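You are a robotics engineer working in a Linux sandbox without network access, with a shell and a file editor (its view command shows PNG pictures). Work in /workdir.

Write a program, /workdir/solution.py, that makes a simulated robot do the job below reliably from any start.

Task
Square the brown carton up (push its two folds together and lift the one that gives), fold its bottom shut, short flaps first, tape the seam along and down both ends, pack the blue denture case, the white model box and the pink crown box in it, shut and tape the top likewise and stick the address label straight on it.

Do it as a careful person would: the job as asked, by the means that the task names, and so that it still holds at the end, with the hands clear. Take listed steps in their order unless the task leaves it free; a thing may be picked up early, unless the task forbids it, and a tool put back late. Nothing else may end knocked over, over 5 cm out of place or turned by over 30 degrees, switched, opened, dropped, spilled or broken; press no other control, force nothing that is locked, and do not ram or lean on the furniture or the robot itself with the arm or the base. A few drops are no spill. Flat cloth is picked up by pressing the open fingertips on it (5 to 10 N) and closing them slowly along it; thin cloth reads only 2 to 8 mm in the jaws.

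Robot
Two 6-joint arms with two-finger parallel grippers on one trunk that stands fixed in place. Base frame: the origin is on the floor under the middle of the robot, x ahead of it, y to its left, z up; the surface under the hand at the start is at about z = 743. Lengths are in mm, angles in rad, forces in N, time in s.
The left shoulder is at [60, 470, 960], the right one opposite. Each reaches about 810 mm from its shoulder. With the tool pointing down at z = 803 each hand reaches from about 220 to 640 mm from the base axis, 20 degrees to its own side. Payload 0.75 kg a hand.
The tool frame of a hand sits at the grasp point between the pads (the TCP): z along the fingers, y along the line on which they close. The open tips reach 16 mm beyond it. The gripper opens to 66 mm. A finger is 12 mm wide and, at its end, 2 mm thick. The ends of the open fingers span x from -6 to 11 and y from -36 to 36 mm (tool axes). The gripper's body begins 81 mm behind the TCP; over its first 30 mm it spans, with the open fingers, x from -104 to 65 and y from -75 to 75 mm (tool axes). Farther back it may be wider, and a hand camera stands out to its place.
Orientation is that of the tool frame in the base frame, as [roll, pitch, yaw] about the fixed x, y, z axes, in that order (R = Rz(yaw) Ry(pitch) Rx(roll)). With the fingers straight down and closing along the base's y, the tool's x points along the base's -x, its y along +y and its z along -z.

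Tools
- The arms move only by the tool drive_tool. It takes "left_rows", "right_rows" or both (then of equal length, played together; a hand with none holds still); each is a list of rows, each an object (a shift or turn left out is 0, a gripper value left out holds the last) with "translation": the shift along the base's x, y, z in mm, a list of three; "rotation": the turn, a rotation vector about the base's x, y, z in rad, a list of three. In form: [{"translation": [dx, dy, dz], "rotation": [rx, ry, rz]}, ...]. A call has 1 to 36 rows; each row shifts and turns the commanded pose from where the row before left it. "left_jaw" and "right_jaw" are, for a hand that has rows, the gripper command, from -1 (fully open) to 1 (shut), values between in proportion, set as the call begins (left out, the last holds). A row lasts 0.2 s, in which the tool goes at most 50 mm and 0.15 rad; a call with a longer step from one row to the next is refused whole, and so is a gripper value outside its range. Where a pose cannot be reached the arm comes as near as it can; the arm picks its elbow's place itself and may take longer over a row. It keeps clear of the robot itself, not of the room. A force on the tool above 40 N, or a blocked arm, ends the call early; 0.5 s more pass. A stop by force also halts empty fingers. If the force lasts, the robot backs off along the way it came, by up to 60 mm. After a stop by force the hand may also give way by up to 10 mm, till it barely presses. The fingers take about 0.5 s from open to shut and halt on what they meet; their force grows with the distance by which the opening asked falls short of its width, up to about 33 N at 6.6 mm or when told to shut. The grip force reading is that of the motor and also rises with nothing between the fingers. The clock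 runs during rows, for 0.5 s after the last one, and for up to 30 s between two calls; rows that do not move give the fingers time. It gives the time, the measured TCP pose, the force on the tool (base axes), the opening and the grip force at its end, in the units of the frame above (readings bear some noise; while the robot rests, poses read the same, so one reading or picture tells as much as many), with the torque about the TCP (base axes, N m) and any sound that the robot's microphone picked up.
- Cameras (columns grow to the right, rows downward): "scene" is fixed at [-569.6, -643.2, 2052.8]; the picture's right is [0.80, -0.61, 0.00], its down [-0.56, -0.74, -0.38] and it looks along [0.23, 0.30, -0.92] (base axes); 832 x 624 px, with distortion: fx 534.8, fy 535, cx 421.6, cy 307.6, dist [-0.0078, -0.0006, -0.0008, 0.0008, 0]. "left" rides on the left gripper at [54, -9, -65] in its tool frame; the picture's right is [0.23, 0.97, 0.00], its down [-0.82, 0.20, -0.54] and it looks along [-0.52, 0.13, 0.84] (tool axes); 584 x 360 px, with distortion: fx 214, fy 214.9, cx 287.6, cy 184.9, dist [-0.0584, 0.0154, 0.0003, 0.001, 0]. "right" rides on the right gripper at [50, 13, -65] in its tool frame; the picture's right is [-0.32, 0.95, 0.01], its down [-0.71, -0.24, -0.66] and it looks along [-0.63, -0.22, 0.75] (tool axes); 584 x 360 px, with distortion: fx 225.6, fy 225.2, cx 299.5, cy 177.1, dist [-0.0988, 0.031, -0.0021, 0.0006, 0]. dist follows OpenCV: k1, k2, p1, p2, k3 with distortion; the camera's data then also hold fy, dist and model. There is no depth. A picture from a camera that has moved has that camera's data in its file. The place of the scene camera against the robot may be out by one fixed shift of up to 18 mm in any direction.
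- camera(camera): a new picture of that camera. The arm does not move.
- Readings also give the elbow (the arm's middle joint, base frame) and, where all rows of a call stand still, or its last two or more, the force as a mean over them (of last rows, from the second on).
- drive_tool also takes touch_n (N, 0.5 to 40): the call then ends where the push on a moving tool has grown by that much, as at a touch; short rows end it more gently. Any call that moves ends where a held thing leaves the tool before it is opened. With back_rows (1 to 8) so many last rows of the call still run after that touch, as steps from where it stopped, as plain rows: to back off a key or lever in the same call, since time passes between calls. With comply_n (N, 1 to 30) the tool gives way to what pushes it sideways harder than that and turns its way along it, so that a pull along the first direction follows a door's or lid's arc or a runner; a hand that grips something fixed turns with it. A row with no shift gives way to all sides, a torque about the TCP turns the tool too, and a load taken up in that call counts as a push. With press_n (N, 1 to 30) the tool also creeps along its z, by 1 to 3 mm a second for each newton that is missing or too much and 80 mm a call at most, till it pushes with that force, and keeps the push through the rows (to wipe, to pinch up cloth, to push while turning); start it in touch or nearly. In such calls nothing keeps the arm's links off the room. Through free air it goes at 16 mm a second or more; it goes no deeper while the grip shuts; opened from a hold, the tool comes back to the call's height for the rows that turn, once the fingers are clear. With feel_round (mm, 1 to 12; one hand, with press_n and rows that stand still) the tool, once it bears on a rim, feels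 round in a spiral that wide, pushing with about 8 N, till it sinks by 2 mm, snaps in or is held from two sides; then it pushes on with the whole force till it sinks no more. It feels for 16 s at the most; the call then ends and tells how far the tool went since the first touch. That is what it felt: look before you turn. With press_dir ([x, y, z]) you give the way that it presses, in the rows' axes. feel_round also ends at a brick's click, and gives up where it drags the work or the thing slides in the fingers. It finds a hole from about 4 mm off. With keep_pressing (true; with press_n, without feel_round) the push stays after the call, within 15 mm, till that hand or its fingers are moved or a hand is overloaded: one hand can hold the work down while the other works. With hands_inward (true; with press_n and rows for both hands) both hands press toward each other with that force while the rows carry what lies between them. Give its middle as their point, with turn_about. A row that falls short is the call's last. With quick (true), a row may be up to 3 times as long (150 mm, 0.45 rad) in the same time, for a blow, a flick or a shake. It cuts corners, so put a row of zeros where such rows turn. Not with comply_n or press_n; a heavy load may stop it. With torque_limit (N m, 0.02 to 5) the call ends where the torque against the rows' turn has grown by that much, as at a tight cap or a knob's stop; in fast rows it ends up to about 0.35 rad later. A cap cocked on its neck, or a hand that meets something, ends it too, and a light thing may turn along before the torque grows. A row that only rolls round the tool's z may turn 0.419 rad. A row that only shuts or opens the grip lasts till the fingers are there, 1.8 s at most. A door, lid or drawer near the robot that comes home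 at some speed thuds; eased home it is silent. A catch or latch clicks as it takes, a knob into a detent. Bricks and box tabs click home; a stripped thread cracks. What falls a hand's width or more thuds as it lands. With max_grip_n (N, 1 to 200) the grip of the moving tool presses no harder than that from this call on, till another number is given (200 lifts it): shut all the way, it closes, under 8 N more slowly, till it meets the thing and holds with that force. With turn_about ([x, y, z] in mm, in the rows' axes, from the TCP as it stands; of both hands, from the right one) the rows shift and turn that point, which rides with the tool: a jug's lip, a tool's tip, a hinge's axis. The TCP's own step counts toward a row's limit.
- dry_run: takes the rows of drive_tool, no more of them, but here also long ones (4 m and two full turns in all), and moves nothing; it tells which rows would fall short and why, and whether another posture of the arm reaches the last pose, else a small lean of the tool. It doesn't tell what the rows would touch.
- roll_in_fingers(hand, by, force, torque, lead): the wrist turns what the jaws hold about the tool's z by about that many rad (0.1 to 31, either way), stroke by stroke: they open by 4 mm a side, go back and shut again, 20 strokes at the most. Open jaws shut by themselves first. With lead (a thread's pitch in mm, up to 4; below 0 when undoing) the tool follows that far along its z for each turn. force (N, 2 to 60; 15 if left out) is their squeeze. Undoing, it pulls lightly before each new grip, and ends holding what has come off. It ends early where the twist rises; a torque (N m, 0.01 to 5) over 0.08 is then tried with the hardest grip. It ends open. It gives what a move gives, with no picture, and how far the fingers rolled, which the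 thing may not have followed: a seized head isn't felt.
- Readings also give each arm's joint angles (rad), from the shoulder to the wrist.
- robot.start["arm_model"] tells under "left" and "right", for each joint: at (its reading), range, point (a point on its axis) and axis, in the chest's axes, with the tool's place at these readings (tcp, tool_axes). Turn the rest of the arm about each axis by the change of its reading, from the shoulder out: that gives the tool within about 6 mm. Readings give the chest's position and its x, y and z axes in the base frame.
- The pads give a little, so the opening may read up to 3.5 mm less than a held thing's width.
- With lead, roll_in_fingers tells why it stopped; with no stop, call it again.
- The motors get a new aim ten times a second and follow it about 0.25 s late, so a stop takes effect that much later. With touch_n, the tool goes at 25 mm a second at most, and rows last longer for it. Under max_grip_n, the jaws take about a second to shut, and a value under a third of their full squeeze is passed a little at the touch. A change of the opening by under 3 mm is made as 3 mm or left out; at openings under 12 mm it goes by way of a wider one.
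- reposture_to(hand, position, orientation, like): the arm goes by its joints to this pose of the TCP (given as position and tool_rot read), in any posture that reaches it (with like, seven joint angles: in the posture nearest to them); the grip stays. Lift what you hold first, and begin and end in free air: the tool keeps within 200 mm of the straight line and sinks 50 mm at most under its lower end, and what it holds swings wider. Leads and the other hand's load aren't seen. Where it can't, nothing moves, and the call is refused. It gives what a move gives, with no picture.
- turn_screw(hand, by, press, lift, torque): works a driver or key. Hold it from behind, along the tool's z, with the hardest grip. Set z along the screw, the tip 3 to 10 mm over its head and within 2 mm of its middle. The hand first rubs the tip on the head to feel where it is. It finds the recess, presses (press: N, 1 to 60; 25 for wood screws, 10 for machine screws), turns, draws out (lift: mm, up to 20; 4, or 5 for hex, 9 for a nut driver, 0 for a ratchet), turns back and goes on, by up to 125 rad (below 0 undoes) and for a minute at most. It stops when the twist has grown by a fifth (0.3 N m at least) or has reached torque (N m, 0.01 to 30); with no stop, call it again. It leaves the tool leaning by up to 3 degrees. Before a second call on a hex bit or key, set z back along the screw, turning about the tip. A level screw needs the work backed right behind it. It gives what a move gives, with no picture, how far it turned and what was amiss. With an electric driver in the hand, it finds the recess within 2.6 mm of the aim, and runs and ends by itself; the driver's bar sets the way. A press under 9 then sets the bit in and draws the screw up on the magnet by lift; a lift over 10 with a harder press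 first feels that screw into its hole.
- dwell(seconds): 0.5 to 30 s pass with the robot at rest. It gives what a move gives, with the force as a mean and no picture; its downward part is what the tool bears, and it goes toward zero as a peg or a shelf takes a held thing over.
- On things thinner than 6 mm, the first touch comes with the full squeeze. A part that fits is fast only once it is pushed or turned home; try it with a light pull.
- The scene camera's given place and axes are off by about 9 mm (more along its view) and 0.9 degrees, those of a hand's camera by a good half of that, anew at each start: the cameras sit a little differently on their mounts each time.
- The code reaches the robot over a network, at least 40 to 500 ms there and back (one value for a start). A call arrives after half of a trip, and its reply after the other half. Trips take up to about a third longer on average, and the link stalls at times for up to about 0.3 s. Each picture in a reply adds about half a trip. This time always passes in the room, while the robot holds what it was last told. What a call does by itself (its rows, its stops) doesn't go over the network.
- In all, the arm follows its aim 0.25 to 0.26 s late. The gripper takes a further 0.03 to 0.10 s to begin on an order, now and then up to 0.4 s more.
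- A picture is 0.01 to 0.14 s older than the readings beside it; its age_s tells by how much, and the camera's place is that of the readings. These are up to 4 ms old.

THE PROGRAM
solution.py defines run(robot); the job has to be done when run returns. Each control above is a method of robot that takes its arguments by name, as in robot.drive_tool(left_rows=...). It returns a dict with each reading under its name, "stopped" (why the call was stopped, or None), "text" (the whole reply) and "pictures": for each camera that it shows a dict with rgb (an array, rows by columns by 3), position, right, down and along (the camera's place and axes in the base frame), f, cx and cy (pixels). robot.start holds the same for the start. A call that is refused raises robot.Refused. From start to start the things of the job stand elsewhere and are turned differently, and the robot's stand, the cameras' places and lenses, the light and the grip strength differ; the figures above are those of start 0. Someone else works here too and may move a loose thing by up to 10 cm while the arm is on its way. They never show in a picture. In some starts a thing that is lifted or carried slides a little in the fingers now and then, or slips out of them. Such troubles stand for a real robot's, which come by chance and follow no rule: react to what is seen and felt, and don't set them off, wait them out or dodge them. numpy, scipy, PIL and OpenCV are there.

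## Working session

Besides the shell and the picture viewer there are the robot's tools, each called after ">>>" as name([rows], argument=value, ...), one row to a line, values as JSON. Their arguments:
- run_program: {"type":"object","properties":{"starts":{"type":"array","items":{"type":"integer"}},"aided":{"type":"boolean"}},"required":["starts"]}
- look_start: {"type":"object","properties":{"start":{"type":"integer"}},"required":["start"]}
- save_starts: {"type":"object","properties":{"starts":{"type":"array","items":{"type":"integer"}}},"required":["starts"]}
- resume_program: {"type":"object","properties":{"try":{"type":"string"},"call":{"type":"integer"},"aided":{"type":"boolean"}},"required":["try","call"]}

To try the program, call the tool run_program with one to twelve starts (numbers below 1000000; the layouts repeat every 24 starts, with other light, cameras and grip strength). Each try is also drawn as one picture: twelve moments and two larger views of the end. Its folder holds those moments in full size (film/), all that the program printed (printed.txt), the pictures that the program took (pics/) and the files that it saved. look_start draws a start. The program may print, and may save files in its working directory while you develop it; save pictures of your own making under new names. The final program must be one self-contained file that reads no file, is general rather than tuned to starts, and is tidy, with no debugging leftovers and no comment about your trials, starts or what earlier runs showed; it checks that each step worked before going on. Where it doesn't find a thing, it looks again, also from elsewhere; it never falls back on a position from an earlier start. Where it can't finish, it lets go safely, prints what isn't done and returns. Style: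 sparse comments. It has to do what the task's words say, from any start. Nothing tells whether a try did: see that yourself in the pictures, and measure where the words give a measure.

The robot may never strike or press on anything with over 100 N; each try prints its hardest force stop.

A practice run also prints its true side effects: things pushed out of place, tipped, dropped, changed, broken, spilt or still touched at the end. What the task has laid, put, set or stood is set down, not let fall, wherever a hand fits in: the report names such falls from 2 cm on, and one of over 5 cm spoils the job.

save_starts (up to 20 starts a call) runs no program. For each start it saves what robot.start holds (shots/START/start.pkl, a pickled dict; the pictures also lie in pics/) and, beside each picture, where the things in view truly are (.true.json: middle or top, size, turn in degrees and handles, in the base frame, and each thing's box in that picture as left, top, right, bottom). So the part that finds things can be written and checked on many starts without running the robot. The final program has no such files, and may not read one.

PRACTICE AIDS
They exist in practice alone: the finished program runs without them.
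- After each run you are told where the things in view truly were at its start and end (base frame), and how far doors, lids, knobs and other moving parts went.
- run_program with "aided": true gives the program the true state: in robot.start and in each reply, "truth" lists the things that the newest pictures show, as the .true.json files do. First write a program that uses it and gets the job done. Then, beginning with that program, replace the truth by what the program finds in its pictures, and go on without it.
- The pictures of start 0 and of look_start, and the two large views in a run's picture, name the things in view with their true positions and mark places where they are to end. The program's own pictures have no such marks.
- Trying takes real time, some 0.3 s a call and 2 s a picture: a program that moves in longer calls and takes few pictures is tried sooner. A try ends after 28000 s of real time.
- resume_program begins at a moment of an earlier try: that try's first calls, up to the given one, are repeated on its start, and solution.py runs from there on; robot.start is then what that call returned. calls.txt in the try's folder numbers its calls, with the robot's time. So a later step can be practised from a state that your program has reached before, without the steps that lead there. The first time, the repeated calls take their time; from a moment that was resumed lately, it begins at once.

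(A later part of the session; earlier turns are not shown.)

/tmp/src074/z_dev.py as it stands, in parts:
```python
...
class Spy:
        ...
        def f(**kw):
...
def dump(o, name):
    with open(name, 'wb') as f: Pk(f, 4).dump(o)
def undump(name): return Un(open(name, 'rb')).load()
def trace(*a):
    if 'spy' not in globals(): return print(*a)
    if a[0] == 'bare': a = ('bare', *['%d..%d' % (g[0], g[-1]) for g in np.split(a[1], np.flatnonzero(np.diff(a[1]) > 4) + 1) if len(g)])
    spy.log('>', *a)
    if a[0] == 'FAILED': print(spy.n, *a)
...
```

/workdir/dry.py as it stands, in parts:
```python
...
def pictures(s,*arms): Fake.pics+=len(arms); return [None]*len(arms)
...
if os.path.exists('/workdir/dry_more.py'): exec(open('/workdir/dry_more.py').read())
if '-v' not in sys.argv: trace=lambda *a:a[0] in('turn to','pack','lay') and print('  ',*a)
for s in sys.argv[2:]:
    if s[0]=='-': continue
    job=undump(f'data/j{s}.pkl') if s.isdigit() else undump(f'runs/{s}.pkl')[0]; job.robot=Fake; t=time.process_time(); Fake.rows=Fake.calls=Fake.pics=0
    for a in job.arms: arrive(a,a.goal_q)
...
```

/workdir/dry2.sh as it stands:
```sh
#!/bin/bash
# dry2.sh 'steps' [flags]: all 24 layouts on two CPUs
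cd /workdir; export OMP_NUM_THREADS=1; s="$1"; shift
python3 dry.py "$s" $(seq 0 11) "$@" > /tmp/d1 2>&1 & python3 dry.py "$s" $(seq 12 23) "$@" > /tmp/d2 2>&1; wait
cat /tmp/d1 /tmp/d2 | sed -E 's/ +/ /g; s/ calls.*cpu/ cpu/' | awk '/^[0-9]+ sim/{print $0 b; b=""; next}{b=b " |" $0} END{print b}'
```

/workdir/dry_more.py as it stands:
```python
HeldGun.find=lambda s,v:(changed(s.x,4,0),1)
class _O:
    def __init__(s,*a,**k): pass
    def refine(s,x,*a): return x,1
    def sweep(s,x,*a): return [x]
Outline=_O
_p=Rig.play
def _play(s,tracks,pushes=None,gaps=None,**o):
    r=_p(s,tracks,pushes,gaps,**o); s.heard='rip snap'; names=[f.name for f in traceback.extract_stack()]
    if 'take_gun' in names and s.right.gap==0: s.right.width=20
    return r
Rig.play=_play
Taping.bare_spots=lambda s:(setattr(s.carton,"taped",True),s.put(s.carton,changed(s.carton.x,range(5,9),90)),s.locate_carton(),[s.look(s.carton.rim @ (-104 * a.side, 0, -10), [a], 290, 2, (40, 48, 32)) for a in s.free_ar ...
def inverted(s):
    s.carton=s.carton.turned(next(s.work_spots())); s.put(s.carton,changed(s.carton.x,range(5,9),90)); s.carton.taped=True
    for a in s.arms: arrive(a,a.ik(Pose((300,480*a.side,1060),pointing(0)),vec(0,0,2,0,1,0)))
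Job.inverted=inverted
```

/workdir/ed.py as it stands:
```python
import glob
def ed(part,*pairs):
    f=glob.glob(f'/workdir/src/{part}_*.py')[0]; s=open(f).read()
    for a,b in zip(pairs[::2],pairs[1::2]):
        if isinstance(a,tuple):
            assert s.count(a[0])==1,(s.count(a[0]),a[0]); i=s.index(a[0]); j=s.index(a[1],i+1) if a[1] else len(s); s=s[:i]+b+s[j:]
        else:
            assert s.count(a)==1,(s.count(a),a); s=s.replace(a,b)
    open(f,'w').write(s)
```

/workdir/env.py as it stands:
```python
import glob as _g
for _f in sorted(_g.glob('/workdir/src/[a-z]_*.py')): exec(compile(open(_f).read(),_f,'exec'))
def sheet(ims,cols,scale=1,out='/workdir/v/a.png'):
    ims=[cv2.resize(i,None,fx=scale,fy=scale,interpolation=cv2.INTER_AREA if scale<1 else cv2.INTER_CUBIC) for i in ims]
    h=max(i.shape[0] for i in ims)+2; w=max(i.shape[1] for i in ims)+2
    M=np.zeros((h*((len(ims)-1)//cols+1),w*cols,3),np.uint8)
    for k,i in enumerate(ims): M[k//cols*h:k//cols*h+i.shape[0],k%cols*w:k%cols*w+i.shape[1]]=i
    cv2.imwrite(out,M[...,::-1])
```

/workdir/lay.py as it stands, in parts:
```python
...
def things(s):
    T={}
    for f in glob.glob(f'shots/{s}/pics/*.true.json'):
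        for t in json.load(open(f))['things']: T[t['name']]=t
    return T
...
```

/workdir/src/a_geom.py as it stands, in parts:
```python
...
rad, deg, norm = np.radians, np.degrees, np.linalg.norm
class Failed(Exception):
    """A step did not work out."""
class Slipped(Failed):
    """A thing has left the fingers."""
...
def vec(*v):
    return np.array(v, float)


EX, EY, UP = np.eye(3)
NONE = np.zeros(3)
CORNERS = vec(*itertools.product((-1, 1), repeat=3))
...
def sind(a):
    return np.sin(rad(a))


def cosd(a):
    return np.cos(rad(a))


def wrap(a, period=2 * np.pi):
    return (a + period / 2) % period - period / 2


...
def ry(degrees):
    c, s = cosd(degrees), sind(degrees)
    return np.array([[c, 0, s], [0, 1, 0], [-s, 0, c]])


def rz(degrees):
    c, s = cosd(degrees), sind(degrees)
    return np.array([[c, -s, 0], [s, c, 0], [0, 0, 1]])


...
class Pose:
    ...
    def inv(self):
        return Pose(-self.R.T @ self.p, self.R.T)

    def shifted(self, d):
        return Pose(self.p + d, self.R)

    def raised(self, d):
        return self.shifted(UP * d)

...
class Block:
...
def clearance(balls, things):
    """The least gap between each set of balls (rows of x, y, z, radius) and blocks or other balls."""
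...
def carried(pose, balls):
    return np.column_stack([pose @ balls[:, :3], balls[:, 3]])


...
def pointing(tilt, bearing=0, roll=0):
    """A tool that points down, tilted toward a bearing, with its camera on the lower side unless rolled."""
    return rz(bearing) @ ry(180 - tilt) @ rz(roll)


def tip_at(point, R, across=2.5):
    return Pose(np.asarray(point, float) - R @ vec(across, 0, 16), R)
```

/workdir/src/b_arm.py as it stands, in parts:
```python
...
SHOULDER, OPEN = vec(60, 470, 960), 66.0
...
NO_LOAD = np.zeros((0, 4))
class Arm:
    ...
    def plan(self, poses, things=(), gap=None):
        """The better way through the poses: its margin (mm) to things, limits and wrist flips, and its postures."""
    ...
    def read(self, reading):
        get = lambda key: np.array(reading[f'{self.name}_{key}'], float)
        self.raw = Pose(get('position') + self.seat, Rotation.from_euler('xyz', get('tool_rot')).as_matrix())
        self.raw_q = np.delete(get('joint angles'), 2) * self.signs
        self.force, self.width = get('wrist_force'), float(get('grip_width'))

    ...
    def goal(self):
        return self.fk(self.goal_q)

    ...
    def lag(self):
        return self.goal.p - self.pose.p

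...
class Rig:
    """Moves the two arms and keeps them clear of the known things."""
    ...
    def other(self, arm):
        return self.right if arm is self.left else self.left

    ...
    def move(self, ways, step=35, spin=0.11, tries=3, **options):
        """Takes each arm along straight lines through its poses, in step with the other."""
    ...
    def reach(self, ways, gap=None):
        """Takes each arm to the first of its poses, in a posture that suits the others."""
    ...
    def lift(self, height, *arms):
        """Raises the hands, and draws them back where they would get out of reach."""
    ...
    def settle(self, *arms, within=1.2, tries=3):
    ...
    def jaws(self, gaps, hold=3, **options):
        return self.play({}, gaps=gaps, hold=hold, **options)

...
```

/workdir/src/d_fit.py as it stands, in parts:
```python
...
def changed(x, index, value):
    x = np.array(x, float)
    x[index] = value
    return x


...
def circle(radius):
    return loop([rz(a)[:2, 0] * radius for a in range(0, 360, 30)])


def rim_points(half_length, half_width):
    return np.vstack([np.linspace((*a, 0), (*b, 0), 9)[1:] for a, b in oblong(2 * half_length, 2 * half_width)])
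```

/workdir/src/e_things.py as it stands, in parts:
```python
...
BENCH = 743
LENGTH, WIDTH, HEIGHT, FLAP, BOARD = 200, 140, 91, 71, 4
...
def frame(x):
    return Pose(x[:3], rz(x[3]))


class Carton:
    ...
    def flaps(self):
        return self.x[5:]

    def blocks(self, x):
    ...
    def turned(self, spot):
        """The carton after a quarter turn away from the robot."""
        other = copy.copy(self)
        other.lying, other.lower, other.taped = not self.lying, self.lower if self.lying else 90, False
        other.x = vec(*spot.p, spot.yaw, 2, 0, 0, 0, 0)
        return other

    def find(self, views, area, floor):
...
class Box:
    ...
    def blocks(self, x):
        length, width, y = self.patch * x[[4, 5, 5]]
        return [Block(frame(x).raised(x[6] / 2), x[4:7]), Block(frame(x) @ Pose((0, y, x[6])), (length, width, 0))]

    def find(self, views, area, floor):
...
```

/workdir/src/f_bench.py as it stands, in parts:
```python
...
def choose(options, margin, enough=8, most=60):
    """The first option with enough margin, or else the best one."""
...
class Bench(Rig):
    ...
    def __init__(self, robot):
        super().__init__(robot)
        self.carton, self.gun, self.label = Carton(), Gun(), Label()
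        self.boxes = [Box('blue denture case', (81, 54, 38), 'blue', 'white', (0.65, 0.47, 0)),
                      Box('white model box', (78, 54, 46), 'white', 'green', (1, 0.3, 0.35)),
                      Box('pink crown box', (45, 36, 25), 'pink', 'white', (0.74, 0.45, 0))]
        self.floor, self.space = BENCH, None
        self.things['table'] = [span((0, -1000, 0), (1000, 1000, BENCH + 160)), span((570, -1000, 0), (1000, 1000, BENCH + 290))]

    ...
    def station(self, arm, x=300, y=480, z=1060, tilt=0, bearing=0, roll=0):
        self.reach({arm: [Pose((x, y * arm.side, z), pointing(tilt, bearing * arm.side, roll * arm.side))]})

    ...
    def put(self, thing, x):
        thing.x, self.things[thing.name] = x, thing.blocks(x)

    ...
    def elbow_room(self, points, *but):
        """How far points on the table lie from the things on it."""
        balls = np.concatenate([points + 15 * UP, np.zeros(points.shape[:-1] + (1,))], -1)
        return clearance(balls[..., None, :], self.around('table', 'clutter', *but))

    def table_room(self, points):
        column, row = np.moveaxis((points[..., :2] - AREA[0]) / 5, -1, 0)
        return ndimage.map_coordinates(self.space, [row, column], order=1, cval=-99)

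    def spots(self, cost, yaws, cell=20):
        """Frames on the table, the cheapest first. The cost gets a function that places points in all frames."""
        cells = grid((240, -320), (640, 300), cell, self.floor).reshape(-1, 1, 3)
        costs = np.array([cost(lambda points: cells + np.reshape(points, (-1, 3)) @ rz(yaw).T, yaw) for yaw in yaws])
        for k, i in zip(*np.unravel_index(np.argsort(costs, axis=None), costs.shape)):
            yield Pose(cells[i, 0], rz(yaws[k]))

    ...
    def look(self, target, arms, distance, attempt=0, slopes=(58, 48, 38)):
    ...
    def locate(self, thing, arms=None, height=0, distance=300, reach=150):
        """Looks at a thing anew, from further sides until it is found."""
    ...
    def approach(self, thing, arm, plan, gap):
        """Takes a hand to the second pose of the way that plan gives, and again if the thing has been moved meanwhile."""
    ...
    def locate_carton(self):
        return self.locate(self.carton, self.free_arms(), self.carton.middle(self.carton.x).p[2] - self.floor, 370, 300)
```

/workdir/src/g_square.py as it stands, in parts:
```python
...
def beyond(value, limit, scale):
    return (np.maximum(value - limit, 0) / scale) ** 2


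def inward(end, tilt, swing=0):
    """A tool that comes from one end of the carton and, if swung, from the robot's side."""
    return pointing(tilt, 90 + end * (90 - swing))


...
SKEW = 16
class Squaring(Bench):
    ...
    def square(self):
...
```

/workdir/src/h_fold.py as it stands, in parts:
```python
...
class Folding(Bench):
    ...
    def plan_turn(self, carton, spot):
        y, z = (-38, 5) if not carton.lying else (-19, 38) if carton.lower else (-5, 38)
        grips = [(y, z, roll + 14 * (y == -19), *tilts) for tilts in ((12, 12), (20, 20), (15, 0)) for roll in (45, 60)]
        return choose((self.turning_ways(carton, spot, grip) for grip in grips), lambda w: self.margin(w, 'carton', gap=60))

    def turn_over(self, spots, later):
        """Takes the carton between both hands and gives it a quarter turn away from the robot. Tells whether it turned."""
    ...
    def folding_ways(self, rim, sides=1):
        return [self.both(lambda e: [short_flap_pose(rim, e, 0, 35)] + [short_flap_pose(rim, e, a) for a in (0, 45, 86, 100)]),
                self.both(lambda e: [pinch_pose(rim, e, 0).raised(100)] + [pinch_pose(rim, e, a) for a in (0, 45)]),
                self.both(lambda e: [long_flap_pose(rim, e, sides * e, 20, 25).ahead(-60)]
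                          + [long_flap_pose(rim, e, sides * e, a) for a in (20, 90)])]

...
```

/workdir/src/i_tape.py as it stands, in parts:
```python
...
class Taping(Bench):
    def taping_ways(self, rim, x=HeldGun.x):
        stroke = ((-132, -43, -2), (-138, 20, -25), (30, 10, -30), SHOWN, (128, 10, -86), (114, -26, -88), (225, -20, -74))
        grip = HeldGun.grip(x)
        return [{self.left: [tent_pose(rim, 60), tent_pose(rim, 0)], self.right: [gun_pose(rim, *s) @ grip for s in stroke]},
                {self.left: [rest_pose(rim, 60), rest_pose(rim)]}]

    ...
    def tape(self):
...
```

```bash
cd /workdir && cat > src/j_pack.py <<'E'

# ---------------------------------------------------------------- packing

SLOT, LEAN, DEPTH = 39, 13, 18


def entry_y(tilt):
    """How far past the carton's middle the fingertips must be for the hand's camera to clear the long flap."""
    return 107 * sind(tilt) + 63 * cosd(tilt) - 62


def box_grip(size, heading, pitch):
    """The hand on a box, in the box's frame."""
    length = size[heading % 180 // 90]
    ahead = np.clip(entry_y(pitch) + length / 2 - 58, 0, length / 2 - 15) if pitch < 35 else 16 - length / 3
    return Pose(R=rz(heading)) @ tip_at((ahead, 0, max(size[2] - DEPTH, 11)), pointing(pitch))


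def picking_way(hand):
    return [hand.ahead(-50).raised(70), hand.ahead(-50).raised(15), hand.raised(DEPTH + 8), hand, hand.raised(70)]


class Packing(Bench):
    def __init__(self, robot):
        super().__init__(robot)
        self.packed = {}

    def packing_way(self, box, grip, slot, side):
        """The hand's way down between the flaps. The small box goes onto the low one."""
        base, low = frame(self.carton.x), self.boxes[0]
        tilt = np.clip(deg(np.arccos(-grip.R[2, 2])), 14, 28)
        x, support = SLOT * slot, 2 * BOARD
        if box is self.boxes[2]:
            x = (base.inv() @ low.x[:3])[0] if low in self.packed else x
            support += low.x[6] + 1
        R, y = ry(-LEAN * slot) @ pointing(tilt, 90 * side), side * entry_y(tilt)
        corners = (tip_at(NONE, R) @ grip.inv() @ Block(Pose(UP * box.x[6] / 2), box.x[4:7])).corners
        z = max(support - corners[:, 2].min() - 2, 56 - tilt)
        stops = ((22 * slot, -corners[:, 1].mean(), 225), (22 * slot, -corners[:, 1].mean(), 165), (22 * slot, y + 3 * side, 130),
                 (22 * slot, y + 3 * side, max(z + 12, 66)), (x, y, z + 10), (x, y, z))
        return [base @ tip_at(stop, R) for stop in stops]

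    def grips(self, box, pitches):
        return [box_grip(box.x[4:7], heading, pitch) for pitch in pitches for heading in range(0, 360, 90 if box.x[4] < 55 else 180)]

    def picking_margin(self, box, arm, hand):
        return min(self.margin({arm: picking_way(hand)}, box.name, 'table', gap=OPEN),
                   arm.plan([hand], self.things['table'], OPEN)[0] + 5)

    def plan_packing(self, box, spot):
        """The arm, grip, slot and side that get the box from the spot into the carton, and their margin."""
        taken = [slot for other, slot in self.packed.items() if other is not self.boxes[2]]
        slots = [self.packed.get(self.boxes[0], 1)] if box is self.boxes[2] else [s for s in (1, -1) if s not in taken]

        def entry(arm, grip):
            return choose(itertools.product(slots, (1, -1)),
                          lambda how: self.margin({arm: self.packing_way(box, grip, *how)}, 'carton'), 12)

        (arm, grip), margin = choose(
            ((arm, grip) for grip in self.grips(box, (18, 10, 26, 2, 33)) for arm in self.arms),
            lambda o: m - 50 if (m := self.picking_margin(box, o[0], spot @ o[1])) < 0 else min(m, entry(*o)[1]))
        return (arm, grip, *entry(arm, grip)[0]), margin

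    def plan_fetching(self, box):
        """The arms and grips with which the box can be picked up at all, the best first."""
        options = [(self.picking_margin(box, arm, frame(box.x) @ grip), arm, grip)
                   for grip in self.grips(box, (10, 0, 22, 33, -12, 45, 55, 65)) for arm in self.arms]
        return sorted(options, key=lambda option: -min(option[0], 8))

    def pick_up(self, box, arm, grip):
        width = abs(grip.R[:2, 1]) @ box.x[4:6]
        way = self.approach(box, arm, lambda: picking_way(frame(box.x) @ grip), OPEN)
        self.move({arm: way[2]}, 20, gaps={arm: min(width + 24, OPEN)})
        self.settle(arm, within=0.8, tries=4)
        self.move({arm: way[3]}, 6, hold=1)
        if arm.lag[2] < -7:
            raise Failed(f'a finger has landed on the {box.name}')
        self.jaws({arm: 0}, 6, max_grip_n=15)
        del self.things[box.name]
        arm.load = carried(grip.inv(), np.column_stack([CORNERS * (box.x[4:7] / 2 - 10) + UP * box.x[6] / 2, np.full(8, 16)]))
        self.in_hand = box, arm, grip
        self.move({arm: way[4]}, 15)
        trace('picked', box.name, arm.name, round(width), arm.width)
        self.check_hold(arm)

    def check_hold(self, arm):
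        if arm.width < 15:
            raise Slipped('a thing has slipped out of the fingers')

    def set_down(self, way):
        """Carries the box along the way, lets go and comes back."""
        box, arm, grip = self.in_hand
        self.reach({arm: way})
        for part in (way[:1], way[1:-3], way[-3:-1]):
            self.move({arm: part}, 14)
            self.check_hold(arm)
            if norm(arm.lag) > 12:
                self.move({arm: way[0]}, 14)
                raise Failed(f'the {box.name} is held up on its way down')
            self.settle(arm, within=2, tries=2)
        self.move({arm: way[-1]}, 4, hold=1)
        lies = arm.pose @ grip.inv()
        box.x = changed(box.x, range(4), (*lies.p, lies.yaw))
        arm.load, self.in_hand = NO_LOAD, None
        self.jaws({arm: min(arm.width + 12, OPEN)}, max_grip_n=200)
        self.move({arm: [way[-1].raised(DEPTH)] + way[-3::-1]}, 14)

    def set_on_table(self, spot):
        box, _, grip = self.in_hand
        self.set_down([(spot @ grip).raised(up) for up in (70, 40, 10, -1)])
        self.put(box, changed(box.x, 2, self.floor))

    def bring_near(self, box):
        """Moves a box to a spot on the table from which one of the hands can pack it."""
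        def cost(placed, yaw):
            outline = placed(rim_points(*box.x[4:6] / 2))
            far = [norm((placed(NONE) - arm.shoulder)[:, 0, :2], axis=1) for arm in self.arms]
            return (beyond(np.max(far, axis=0), 570, 40) + beyond(-self.table_room(outline).min(1), -15, 5)
                    + beyond(-self.elbow_room(outline, box.name).min(1), -25, 8)
                    + beyond(-clearance(np.insert(placed(UP * 50), 3, 0, -1), self.things['carton']), -110, 20))

        options = [option[1:] for option in self.plan_fetching(box)[:6] if option[0] > 0]
        if not options:
            raise Failed(f'the {box.name} is out of reach')
        carrier = lambda spot: choose(options, lambda option: self.picking_margin(box, option[0], spot @ option[1]))
        spot, margin = choose(self.spots(cost, range(0, 360, 20), 25),
                              lambda s: m - 150 if (m := carrier(s)[1]) < 0 else min(m, self.plan_packing(box, s)[1]), 8, 150)
        arm, grip = carrier(spot)[0]
        trace('pack', 'relay', box.name[:5], arm.name, round(deg(np.arccos(-grip.R[2, 2]))), spot.p[:2], round(margin))
        self.pick_up(box, arm, grip)
        self.set_on_table(spot)
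        self.locate(box, [arm])

    def pack_box(self, box, arm, grip, slot, side):
        self.station(self.other(arm))
        self.pick_up(box, arm, grip)
        self.locate_carton()
        self.station(self.other(arm))
        self.set_down(self.packing_way(box, grip, slot, side))
        self.packed[box] = slot
        self.look_inside(box, arm, side)

    def look_inside(self, box, arm, side):
        base, views = frame(self.carton.x), []
        for x in (-20, 20):
            self.reach({arm: [base @ tip_at((0, 8 * side, 150), ry(x / 3) @ pointing(0, 90 * side))]}, OPEN)
            views += self.pictures(arm)
        x, share = box.find(views, (base.p - 100, base.p + 100), box.x[2] - 6)
        trace('inside', box.name, (base.inv() @ x[:3]).round(), round(share, 2), 'expected', (base.inv() @ box.x[:3]).round())

    def pack(self):
        while todo := [box for box in self.boxes if box not in self.packed]:
            ready = [box for box in todo if box is not self.boxes[2] or self.boxes[0] in self.packed]
            (box, (plan, _)), margin = choose(((b, self.plan_packing(b, frame(b.x))) for b in ready), lambda o: o[1][1], 4)
            if margin >= 4:
                trace('pack', box.name[:5], plan[0].name, round(deg(np.arccos(-plan[1].R[2, 2]))), *plan[2:], round(margin))
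                self.pack_box(box, *plan)
            else:
                for arm in self.arms:
                    self.station(arm)
                self.bring_near(choose(ready, lambda b: self.plan_fetching(b)[0][0], 4)[0])
E
cat > src/k_label.py <<'E'

# ---------------------------------------------------------------- labelling

def label_grip(base, x, z, pitch, roll):
    return base @ tip_at((x, 0, z), pointing(90 - pitch, 0, roll))


def laying_way(place, roll):
    """The hand that lowers the label about its far end."""
    arc = [label_grip(place, 57 - 100 * cosd(a), 100 * sind(a) + 2, 22, roll) for a in (36, 25, 12, 3)]
    return [arc[0].raised(50), arc[0].raised(15)] + arc


def dab_pose(place, x, z=0):
    return place @ tip_at((x, 0, z + 2), inward(1, 25), 8)


class Labelling(Bench):
    def label_place(self, rim):
        return rim @ Pose(22 * EY)

    def labelling_ways(self, rim):
        place = self.label_place(rim)
        return [{self.left: laying_way(place, 90), self.right: [dab_pose(place, 48, 40), dab_pose(place, -48)]}]

    def peeling_way(self, pitch, roll):
        stops = ((-40, 80), (-25, 20), (-15, 0), (14, 0), (16, 15), (22, 40), (35, 75), (35, 130))
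        return [label_grip(frame(self.label.x), x - 57, z, pitch, roll) for x, z in stops]

    def take_label(self):
        left, place = self.left, self.label_place(self.carton.rim)
        self.station(self.right)
        self.locate(self.label, [left])
        (pitch, roll), margin = choose(itertools.product((35, 42, 28, 48), (90, -90)), lambda how: min(
            self.margin({left: self.peeling_way(*how)}, self.label.name, 'feeder', gap=26),
            self.margin({left: laying_way(place, how[1])}, 'carton')))
        trace('label', pitch, roll, round(margin))
        way = self.approach(self.label, left, lambda: self.peeling_way(pitch, roll), OPEN)
        self.move({left: way[2]}, gaps={left: 26}, hold=2)
        self.settle(left)
        self.move({left: way[3]}, 6)
        self.settle(left)
        self.jaws({left: 0}, 4, max_grip_n=200)
        del self.things[self.label.name]
        left.load = vec(*[(x, -roll / 90 * z / 5, z, 22) for x in (-20, 20) for z in (30, 65, 100)])
        self.move({left: way[4:]}, 6, hold=1)
        return roll

    def stick_label(self):
        left, right = self.arms
        roll = self.take_label()
        self.locate_carton()
        place = self.label_place(self.carton.rim)
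        way = laying_way(place, roll)
        self.reach({left: way})
        self.move({left: way[1]})
        self.settle(left)
        for attempt in range(2):
            self.look(place @ (0, 0, 40), [right], 250, attempt)
        self.reach({right: [dab_pose(place, 48, 60), dab_pose(place, 20), dab_pose(place, -48)]}, 44)
        self.move({left: way[2:]}, 8)
        self.settle(left)
        self.move({right: dab_pose(place, 20, 12)})
        self.move({right: dab_pose(place, 20)}, 5, pushes={right: -10 * UP}, hold=1)
        left.load = NO_LOAD
        self.move({left: left.goal.raised(5)}, gaps={left: 12}, hold=3)
        self.move({left: left.goal.shifted(place.R @ (-35, 0, 0))}, 6)
        self.move({left: left.goal.shifted(place.R @ (-70, 0, 70))}, 15)
        for x in (0, -24, -48, 48):
            self.move({right: [right.goal.raised(14), dab_pose(place, x, 14)]}, 14, pushes={right: NONE})
            self.move({right: dab_pose(place, x)}, 5, pushes={right: -8 * UP}, hold=1)
        self.lift(80, right)
        self.locate_carton()
        rim = self.carton.rim
        views = self.look(rim.p, self.arms, 280)
        x, share = self.label.find(views, (rim.p - 120, rim.p + 120), rim.p[2] + 3 - 75)
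        trace('label at', (rim.inv() @ x[:3]).round(), wrap(x[3] - rim.yaw, 180), share)
E
cat > src/y_job.py <<'E'

# ---------------------------------------------------------------- the job

class Job(Squaring, Folding, Taping, Packing, Labelling):
    def work_cost(self, placed, yaw, depth=74):
        left, right = (norm((placed(NONE) - arm.shoulder)[:, 0, :2], axis=1) for arm in self.arms)
        outline = placed(rim_points(104, depth) + EY * (74 - depth) * 4)
        return (beyond(left, 620, 60) + beyond(right, 500, 35) + ((yaw + 72) / 15) ** 2
                + beyond(-self.table_room(placed(rim_points(104, 74))).min(1), -35, 8)
                + beyond(-self.elbow_room(outline, 'carton').min(1), -45, 12))

    def packing_cost(self, placed, yaw):
        left = norm((placed(NONE) - self.left.shoulder)[:, 0, :2], axis=1)
        outline = placed(rim_points(104, 74))
        return (self.work_cost(placed, yaw) + 2.5 * (left > 590)
                + sum(beyond(-norm(outline - box.x[:3], axis=-1).min(1), -100, 20) for box in self.boxes))

    def work_margin(self, rim, *but):
        return min(self.margin(ways, 'carton', *but) for ways in self.folding_ways(rim) + self.taping_ways(rim))

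    def turn(self, cost, later):
        for _ in range(3):
            if self.carton.x[4] > SKEW:
                self.square()
            if self.turn_over(self.spots(cost, range(-100, -40, 8)), later):
                return
        raise Failed('the carton does not turn over')

    def stand_on_top(self):
        self.turn(self.work_cost, lambda spot: self.work_margin(spot.raised(HEIGHT + FLAP)))

    def lay_on_side(self):
        self.turn(lambda placed, yaw: self.work_cost(placed, yaw, 83), lambda spot: self.plan_turn(self.carton.turned(spot), spot)[1])

    def stand_upright(self):
        def later(spot):
            upright, lying = self.carton.turned(spot), self.things['carton']
            margin = self.work_margin(upright.rim, *(box.name for box in self.boxes))
            self.things['carton'] = upright.blocks(upright.x)
            margin = min([margin] + [self.plan_fetching(box)[0][0] for box in self.boxes if margin > 0])
            self.things['carton'] = lying
            return margin
        self.turn(self.packing_cost, later)
E
python3 - <<'E'
from ed import ed
ed('f','        self.floor, self.space = BENCH, None\n','        self.floor, self.space, self.in_hand = BENCH, None, None\n')
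exec(open('env.py').read())
for s in range(24):
    j=undump(f'data/j{s}.pkl'); j.packed={}; j.in_hand=None; dump(j,f'data/j{s}.pkl')
E
sed -i 's/next(s.work_spots())/next(s.spots(s.work_cost,range(-100,-40,8)))/' dry_more.py
cat >> dry_more.py <<'E'
_p2=Rig.play
def _play2(s,*a,**o):
    r=_p2(s,*a,**o)
    if 'pick_up' in [f.name for f in traceback.extract_stack()]:
        for a in s.arms:
            if a.gap==0: a.width=50
    return r
Rig.play=_play2
_bn=Packing.bring_near
def bn(s,b):
    s.n=getattr(s,'n',0)+1
    if s.n>4: raise Failed('too many relays')
    _bn(s,b)
Packing.bring_near=bn
E
sed -i "s/('turn to','pack','lay')/('turn to','pack','label')/" dry.py; time ./dry2.sh 'inverted lay_on_side stand_upright pack' | sed 's/| pack/|/g; s/turn to//g'
```

```text
0 sim 137s cpu 5.4 |  [ 360. -120.] -76 9 |  [ 360. -180.] -84 7 | blue right 18 1 1 9 | FAILED pack a thing has slipped out of the fingers ['pack:157', 'pack_box:139', 'set_down:96', 'check_hold:88']
1 sim 138s cpu 5.3 |  [ 380. -120.] -84 9 |  [ 380. -180.] -84 9 | blue right 18 1 1 21 | FAILED pack a thing has slipped out of the fingers ['pack:157', 'pack_box:139', 'set_down:96', 'check_hold:88']
2 sim 121s cpu 9.5 |  [400. -80.] -84 10 |  [ 420. -140.] -76 -52 | relay blue left 10 [315. 55.] 22 | FAILED pack a thing has slipped out of the fingers ['pack:161', 'bn:30', 'bring_near:131', 'set_on_table:110', 'set_down:96', 'check_hold:88']
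3 sim 125s cpu 14.8 |  [380. -60.] -92 5 |  [420. -60.] -68 -4 | right room 0.01 jump 0.01 wrist 1.68 [ 16. 69. 48. -113. -96. 91.] ['<lambda>:56', 'clamp:70'] | right room 0.00 jump 0.03 wrist 1.70 [ 14. 70. 47. -114. -98. 91.] ['<lambda>:56', 'clamp:73'] | relay blue left 22 [340. 105.] 8 | FAILED pack a thing has slipped out of the fingers ['pack:161', 'bn:30', 'bring_near:131', 'set_on_table:110', 'set_down:96', 'check_hold:88']
4 sim 123s cpu 13.3 |  [440. -80.] -76 5 |  [440. -80.] -76 5 | relay blue left 10 [365. 105.] 10 | FAILED pack a thing has slipped out of the fingers ['pack:161', 'bn:30', 'bring_near:131', 'set_on_table:110', 'set_down:96', 'check_hold:88']
5 sim 121s cpu 15.3 |  [440. -60.] -84 7 |  [ 420. -100.] -84 -50 | relay blue left 22 [390. 80.] 2 | FAILED pack a thing has slipped out of the fingers ['pack:161', 'bn:30', 'bring_near:131', 'set_on_table:110', 'set_down:96', 'check_hold:88']
6 sim 143s cpu 7.5 |  [360. -60.] -84 -4 |  [ 320. -240.] -92 -158 | blue right 18 1 1 14 | FAILED pack a thing has slipped out of the fingers ['pack:157', 'pack_box:139', 'set_down:96', 'check_hold:88']
7 sim 136s cpu 13.3 |  [ 400. -180.] -76 6 |  [ 400. -160.] -76 0 | blue right 18 1 1 18 | FAILED pack a thing has slipped out of the fingers ['pack:157', 'pack_box:139', 'set_down:96', 'check_hold:88']
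8 sim 120s cpu 9.1 |  [ 440. -100.] -76 6 |  [ 380. -120.] -84 -20 | relay blue left 10 [340. 80.] 10 | FAILED pack a thing has slipped out of the fingers ['pack:161', 'bn:30', 'bring_near:131', 'set_on_table:110', 'set_down:96', 'check_hold:88']
9 sim 122s cpu 10.7 |  [ 380. -120.] -92 10 |  [ 380. -160.] -92 2 | relay white left 10 [340. 55.] 12 | FAILED pack a thing has slipped out of the fingers ['pack:161', 'bn:30', 'bring_near:131', 'set_on_table:110', 'set_down:96', 'check_hold:88']
10 sim 127s cpu 8.1 |  [400. -80.] -84 8 |  [440. -60.] -76 4 | relay blue left 10 [315. 105.] 11 | FAILED pack a thing has slipped out of the fingers ['pack:161', 'bn:30', 'bring_near:131', 'set_on_table:110', 'set_down:96', 'check_hold:88']
11 sim 140s cpu 8.4 |  [ 340. -140.] -92 2 |  [ 320. -200.] -92 4 | blue right 18 1 1 15 | FAILED pack a thing has slipped out of the fingers ['pack:157', 'pack_box:139', 'set_down:96', 'check_hold:88']
12 sim 129s cpu 11.2 |  [ 360. -220.] -84 1 |  [ 340. -220.] -92 -1 | relay blue left 12 [340. -20.] 14 | FAILED pack a thing has slipped out of the fingers ['pack:161', 'bn:30', 'bring_near:131', 'set_on_table:110', 'set_down:96', 'check_hold:88']
13 sim 122s cpu 8.7 |  [400. -80.] -84 11 |  [ 440. -120.] -76 -50 | relay blue left 10 [290. 55.] 28 | FAILED pack a thing has slipped out of the fingers ['pack:161', 'bn:30', 'bring_near:131', 'set_on_table:110', 'set_down:96', 'check_hold:88']
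14 sim 128s cpu 12.1 |  [ 380. -140.] -84 5 |  [ 400. -140.] -92 3 | relay blue left 10 [290. 80.] 14 | FAILED pack a thing has slipped out of the fingers ['pack:161', 'bn:30', 'bring_near:131', 'set_on_table:110', 'set_down:96', 'check_hold:88']
15 sim 128s cpu 13.4 |  [400. -40.] -84 3 |  [360. -80.] -76 -2 | relay blue left 10 [290. 105.] 14 | FAILED pack a thing has slipped out of the fingers ['pack:161', 'bn:30', 'bring_near:131', 'set_on_table:110', 'set_down:96', 'check_hold:88']
16 sim 138s cpu 7.6 |  [ 400. -220.] -84 6 |  [ 380. -180.] -84 0 | blue right 10 1 1 5 | FAILED pack a thing has slipped out of the fingers ['pack:157', 'pack_box:139', 'set_down:96', 'check_hold:88']
17 sim 129s cpu 13.4 |  [ 360. -100.] -92 12 |  [ 400. -160.] -84 7 | relay blue left 10 [390. 30.] 9 | FAILED pack a thing has slipped out of the fingers ['pack:161', 'bn:30', 'bring_near:131', 'set_on_table:110', 'set_down:96', 'check_hold:88']
18 sim 128s cpu 14.6 |  [400. -60.] -68 7 |  [360. -80.] -76 7 | relay blue left 10 [290. 105.] 8 | FAILED pack a thing has slipped out of the fingers ['pack:161', 'bn:30', 'bring_near:131', 'set_on_table:110', 'set_down:96', 'check_hold:88']
19 sim 122s cpu 14.4 |  [420. -80.] -92 11 |  [ 400. -120.] -76 3 | relay blue left 55 [290. 80.] 8 | FAILED pack a thing has slipped out of the fingers ['pack:161', 'bn:30', 'bring_near:131', 'set_on_table:110', 'set_down:96', 'check_hold:88']
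20 sim 137s cpu 9.7 |  [ 400. -140.] -76 11 |  [ 380. -160.] -84 4 | white right 18 1 1 14 | FAILED pack a thing has slipped out of the fingers ['pack:157', 'pack_box:139', 'set_down:96', 'check_hold:88']
21 sim 124s cpu 18.0 |  [400. -60.] -92 2 |  [380. -60.] -84 -7 | relay blue left 0 [315. 105.] 3 | FAILED pack a thing has slipped out of the fingers ['pack:161', 'bn:30', 'bring_near:131', 'set_on_table:110', 'set_down:96', 'check_hold:88']
22 sim 128s cpu 9.1 |  [400. -60.] -100 -55 |  [420. -40.] -68 2 | relay blue left 10 [315. 130.] 8 | FAILED pack a thing has slipped out of the fingers ['pack:161', 'bn:30', 'bring_near:131', 'set_on_table:110', 'set_down:96', 'check_hold:88']
23 sim 119s cpu 15.8 |  [ 420. -120.] -92 9 |  [ 420. -120.] -92 8 | relay blue left 0 [315. 55.] 10 | FAILED pack a thing has slipped out of the fingers ['pack:161', 'bn:30', 'bring_near:131', 'set_on_table:110', 'set_down:96', 'check_hold:88']

real	2m29.554s
user	4m29.251s
sys	0m0.273s
```

```bash
cd /workdir && export OMP_NUM_THREADS=1; cat > map1.py <<'E'
exec(open('t1.py').read())
j=undump('data/j%s.pkl'%sys.argv[1]); yaw=int(sys.argv[2])
for b in j.boxes: del j.things[b.name]
del j.things['tape gun']
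inv=j.carton.turned(Pose((380,-80,j.floor),rz(-76))); ly=inv.turned(Pose((400,-80,j.floor),rz(-84)))
print('floor',j.floor,'cols: table turn short pinch long tape(L,R) rest label')
for y in (20,-40,-100,-160):
    for x in (320,360,400,440):
        s=Pose((x,y,j.floor),rz(yaw)); rim=ly.turned(s).rim; t=j.taping_ways(rim)
        m=[j.table_room(s@rim_points(104,74)).min(),j.plan_turn(ly,s)[1]]+[j.margin(w,'carton') for w in j.folding_ways(rim)+[{a:t[0][a]} for a in j.arms]+t[1:]+j.labelling_ways(rim)]
        print('%4d%5d:'%(x,y),*['%3d'%max(v,-99) for v in m],end=' |')
    print()
E
python3 map1.py 2 -76; python3 map1.py 2 -88;  python3 map1.py 15 -64
```

```text
floor 731.0286073556038 cols: table turn short pinch long tape(L,R) rest label
 320   20: -25  23 -99   3 -99  32 -99 -12  24 | 360   20:  18  19  14  23  10  40 -99   8  18 | 400   20:  56   5  25  21  11  40 -99  40   8 | 440   20:  56 -11  26   9 -99  40 -99  40 -99 |
 320  -40: -31  23 -99 -99  11  32   9 -12  25 | 360  -40:   9  23  13  18  19  40  11   8  29 | 400  -40:  47   7  26  28  21  40   7  39  24 | 440  -40:  86   0  30  19  10  37 -99  37  16 |
 320 -100: -46  23   9 -99  31  40  28 -12  25 | 360 -100:  -6  23  16  11  34  38  27   8  37 | 400 -100:  35  18  18  20  27  34  25  28  32 | 440 -100:  74  12  19  25  19  30  16  26  26 |
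 320 -160: -56  20 -99   1  27  32  30 -12  25 | 360 -160: -16  16 -99  11  26  29  31   8  35 | 400 -160:  24  12   9  23  24  25   6  10  31 | 440 -160:  63  13  12  22  22  19 -19   3  26 |
floor 731.0286073556038 cols: table turn short pinch long tape(L,R) rest label
 320   20: -31  23  33  16  27  40 -99 -12  26 | 360   20:   9   3  40  37  31  40 -99  19  20 | 400   20:  48 -11  37  31  24  40 -99  40  13 | 440   20:  63 -18  15  25  15  39 -99  40 -99 |
 320  -40: -43  23  31  16  27  40 -99 -12  35 | 360  -40:  -5  12  39  40  37  40 -99  19  31 | 400  -40:  39   0  36  37  31  38 -99  40  26 | 440  -40:  76   0  21  30  23  33 -99  40  19 |
 320 -100: -53  23  31  16  37  39 -22 -12  40 | 360 -100: -15  23  32  37  35  35 -99  19  38 | 400 -100:  28  17  27  32  32  30   5  35  34 | 440 -100:  66  10  21  25  27  25   7  33  28 |
 320 -160: -64  23  21  16  29  30   0 -12  35 | 360 -160: -25  21  22  29  25  26  30  19  30 | 400 -160:  19  13  15  20  22  20  27  24  25 | 440 -160:  56   8   0   8  19  12  24  21  16 |
floor 730.3249425856982 cols: table turn short pinch long tape(L,R) rest label
 320   20: -17  12 -99 -99  12   3   8 -12  13 | 360   20:  23  10 -99 -99   4  14   4   3  15 | 400   20:  62 -99 -99 -99 -99  25 -99  40   2 | 440   20: 102 -99   2 -99 -99  36 -99  40 -99 |
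 320  -40: -23  17 -99   0  26  12  26 -12  13 | 360  -40:  16  12 -99 -99  19  20  25   3  28 | 400  -40:  54   3 -99 -99   5  30   9  32  22 | 440  -40:  90 -99  11 -99 -99  40 -15  30  13 |
 320 -100: -42  10 -99 -99  33  29  11 -12  13 | 360 -100:  -4  10 -99 -99  26  35  -4   3  34 | 400 -100:  37   7 -99 -99  17  37   4  19  31 | 440 -100:  77 -99 -99 -99 -99  33  -7  14  25 |
 320 -160: -53  13 -99 -99  25  34 -13 -99  13 | 360 -160: -16   7 -99 -99  25  31 -21 -99  16 | 400 -160:  27   0 -99   0  23  27 -12 -99  13 | 440 -160:  29 -99 -99  18  12  23   0 -99  14 |
```

```bash
cd /workdir && export OMP_NUM_THREADS=1; python3 - <<'E'
exec(open('t1.py').read())
for s in range(24):
    j=undump(f'data/j{s}.pkl'); del j.things['carton']; o=[]
    for b in j.boxes:
        m,a,g=j.plan_fetching(b)[0]; p=round(deg(np.arccos(-g.R[2,2])))
        if m<8 or p>22:
            way=picking_way(frame(b.x)@g); w=min((a.plan(way,t,OPEN)[0],n) for n,t in j.things.items() if n not in(b.name,'table'))
            o.append('%s %s p%d m%d (%s %d)'%(b.name[:4],a.name,p,m,w[1][:5],w[0]))
    if o: print(s,*o,sep='; ')
j=undump('data/j2.pkl'); c=j.carton
for _ in range(3): c=c.turned(Pose((360,-40,j.floor),rz(-80)))
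j.carton=c; b=j.boxes[0]
for y in (-10,-30,-40,-50,-60,-80):
    j.put(c,changed(c.x,1,y)); print(y,round(norm(c.x[:2]-(60,470))),[[round(j.margin({j.left:j.packing_way(bb,box_grip(bb.x[4:7],0,18),sl,sd)},'carton')) for sl in(1,-1) for sd in(1,-1)] for bb in j.boxes[::2]])
j.put(c,changed(c.x,1,-10))
for bb in j.boxes:
  for p in (2,10,18,26,33):
    g=box_grip(bb.x[4:7],0,p); w=j.packing_way(bb,g,1,1); B=frame(c.x).inv(); cs=(B@w[-1]@g.inv()@Block(Pose(UP*bb.x[6]/2),bb.x[4:7])).corners
    print(bb.name[:4],p,'grip',(g@(2.5,0,16)).round(),'tip',(B@w[-1]@(2.5,0,16)).round(),'box',cs.min(0).round(),cs.max(0).round(),'bottom centre z',round(cs[:,2].mean()-bb.x[6]/2),'hand-carton',round(j.left.plan(w,j.things['carton'],55)[0]))
E
```

```text
0; pink right p33 m16 (addre 16)
2; pink left p0 m-4 (addre -4)
5; pink left p33 m-8 (addre -8)
7; pink left p22 m6 (addre 6)
9; blue left p45 m9 (addre 9)
10; pink left p12 m3 (blue  3)
12; blue left p55 m9 (white 9)
13; whit left p65 m-3 (feede -3)
16; blue right p45 m12 (pink  12)
18; pink left p33 m10 (addre 10)
19; blue right p45 m15 (white 15)
22; blue left p55 m5 (white 5)
-10 566 [[21, 4, -102, -117], [21, -102, 1, -119]]
-30 583 [[15, -104, -106, -121], [16, -105, -105, -123]]
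-40 592 [[12, -106, -111, -123], [13, -107, -110, -125]]
-50 600 [[8, -116, -114, -126], [9, -112, -113, -127]]
-60 609 [[-102, -118, -117, -128], [3, -115, -116, -130]]
-80 626 [[-117, -124, -124, -133], [-113, -121, -123, -134]]
blue 2 grip [ 0.  0. 21.] tip [39. 25. 42.] box [  9. -15.   9.] [69. 66. 72.] bottom centre z 21 hand-carton -5
blue 10 grip [ 0.  0. 21.] tip [39. 25. 42.] box [ 10. -14.  13.] [68. 64. 68.] bottom centre z 21 hand-carton -5
blue 18 grip [11.  0. 21.] tip [39. 31. 38.] box [ 11. -17.  12.] [68. 58. 61.] bottom centre z 17 hand-carton -7
blue 26 grip [21.  0. 21.] tip [39. 42. 32.] box [ 11. -17.   6.] [68. 58. 55.] bottom centre z 11 hand-carton -8
blue 33 grip [23.  0. 21.] tip [39. 44. 34.] box [ 10. -18.   6.] [68. 60. 62.] bottom centre z 14 hand-carton -5
whit 2 grip [ 0.  0. 26.] tip [39. 25. 44.] box [  8. -15.   6.] [72. 67. 75.] bottom centre z 18 hand-carton -3
whit 10 grip [ 0.  0. 26.] tip [39. 25. 42.] box [  9. -14.   8.] [70. 64. 68.] bottom centre z 16 hand-carton -5
whit 18 grip [10.  0. 26.] tip [39. 31. 38.] box [ 10. -17.   7.] [70. 58. 61.] bottom centre z 12 hand-carton -7
whit 26 grip [21.  0. 26.] tip [39. 42. 37.] box [ 10. -17.   6.] [70. 58. 61.] bottom centre z 11 hand-carton -3
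whit 33 grip [23.  0. 26.] tip [39. 44. 38.] box [  9. -18.   6.] [70. 60. 67.] bottom centre z 14 hand-carton 0
pink 2 grip [ 0.  0. 11.] tip [39. 25. 65.] box [19.  2. 46.] [59. 48. 84.] bottom centre z 54 hand-carton 6
pink 10 grip [ 0.  0. 11.] tip [39. 25. 62.] box [20.  3. 46.] [58. 47. 79.] bottom centre z 51 hand-carton 6
pink 18 grip [ 0.  0. 11.] tip [39. 31. 61.] box [20. 10. 46.] [58. 52. 76.] bottom centre z 50 hand-carton 7
pink 26 grip [ 5.  0. 11.] tip [39. 42. 61.] box [20. 15. 46.] [58. 58. 76.] bottom centre z 50 hand-carton 8
pink 33 grip [ 6.  0. 11.] tip [39. 44. 62.] box [19. 15. 46.] [58. 60. 79.] bottom centre z 52 hand-carton 8
```

```bash
cd /workdir && export OMP_NUM_THREADS=1; python3 - <<'E'
exec(open('t1.py').read())
ims=[]
for s in (2,5,7,13,10,12,22,6):
    j=undump(f'data/j{s}.pkl'); im=np.full((300,300,3),255,np.uint8); c=np.mean([b.x[:2] for b in j.boxes],0)+(30,0)
    P=lambda p:np.int32(np.stack([150-(p[...,1]-c[1])*.7,150-(p[...,0]-c[0])*.7],-1))
    for n,t in j.things.items():
        if n in('table','carton','stand'): continue
        for b in t:
            if isinstance(b,Block): cv2.polylines(im,[cv2.convexHull(P(b.corners))],True,{'b':(0,0,255),'w':(0,150,0),'p':(255,0,255),'a':(255,0,0)}.get(n[0],(0,0,0)))
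            else:
                for p in P(b): cv2.circle(im,tuple(map(int,p)),1,(99,99,99))
    cv2.putText(im,str(s),(5,15),0,.5,0); im[0]=im[:,0]=0; ims.append(im)
sheet(ims,4)
E
```

```text
(no output)
```

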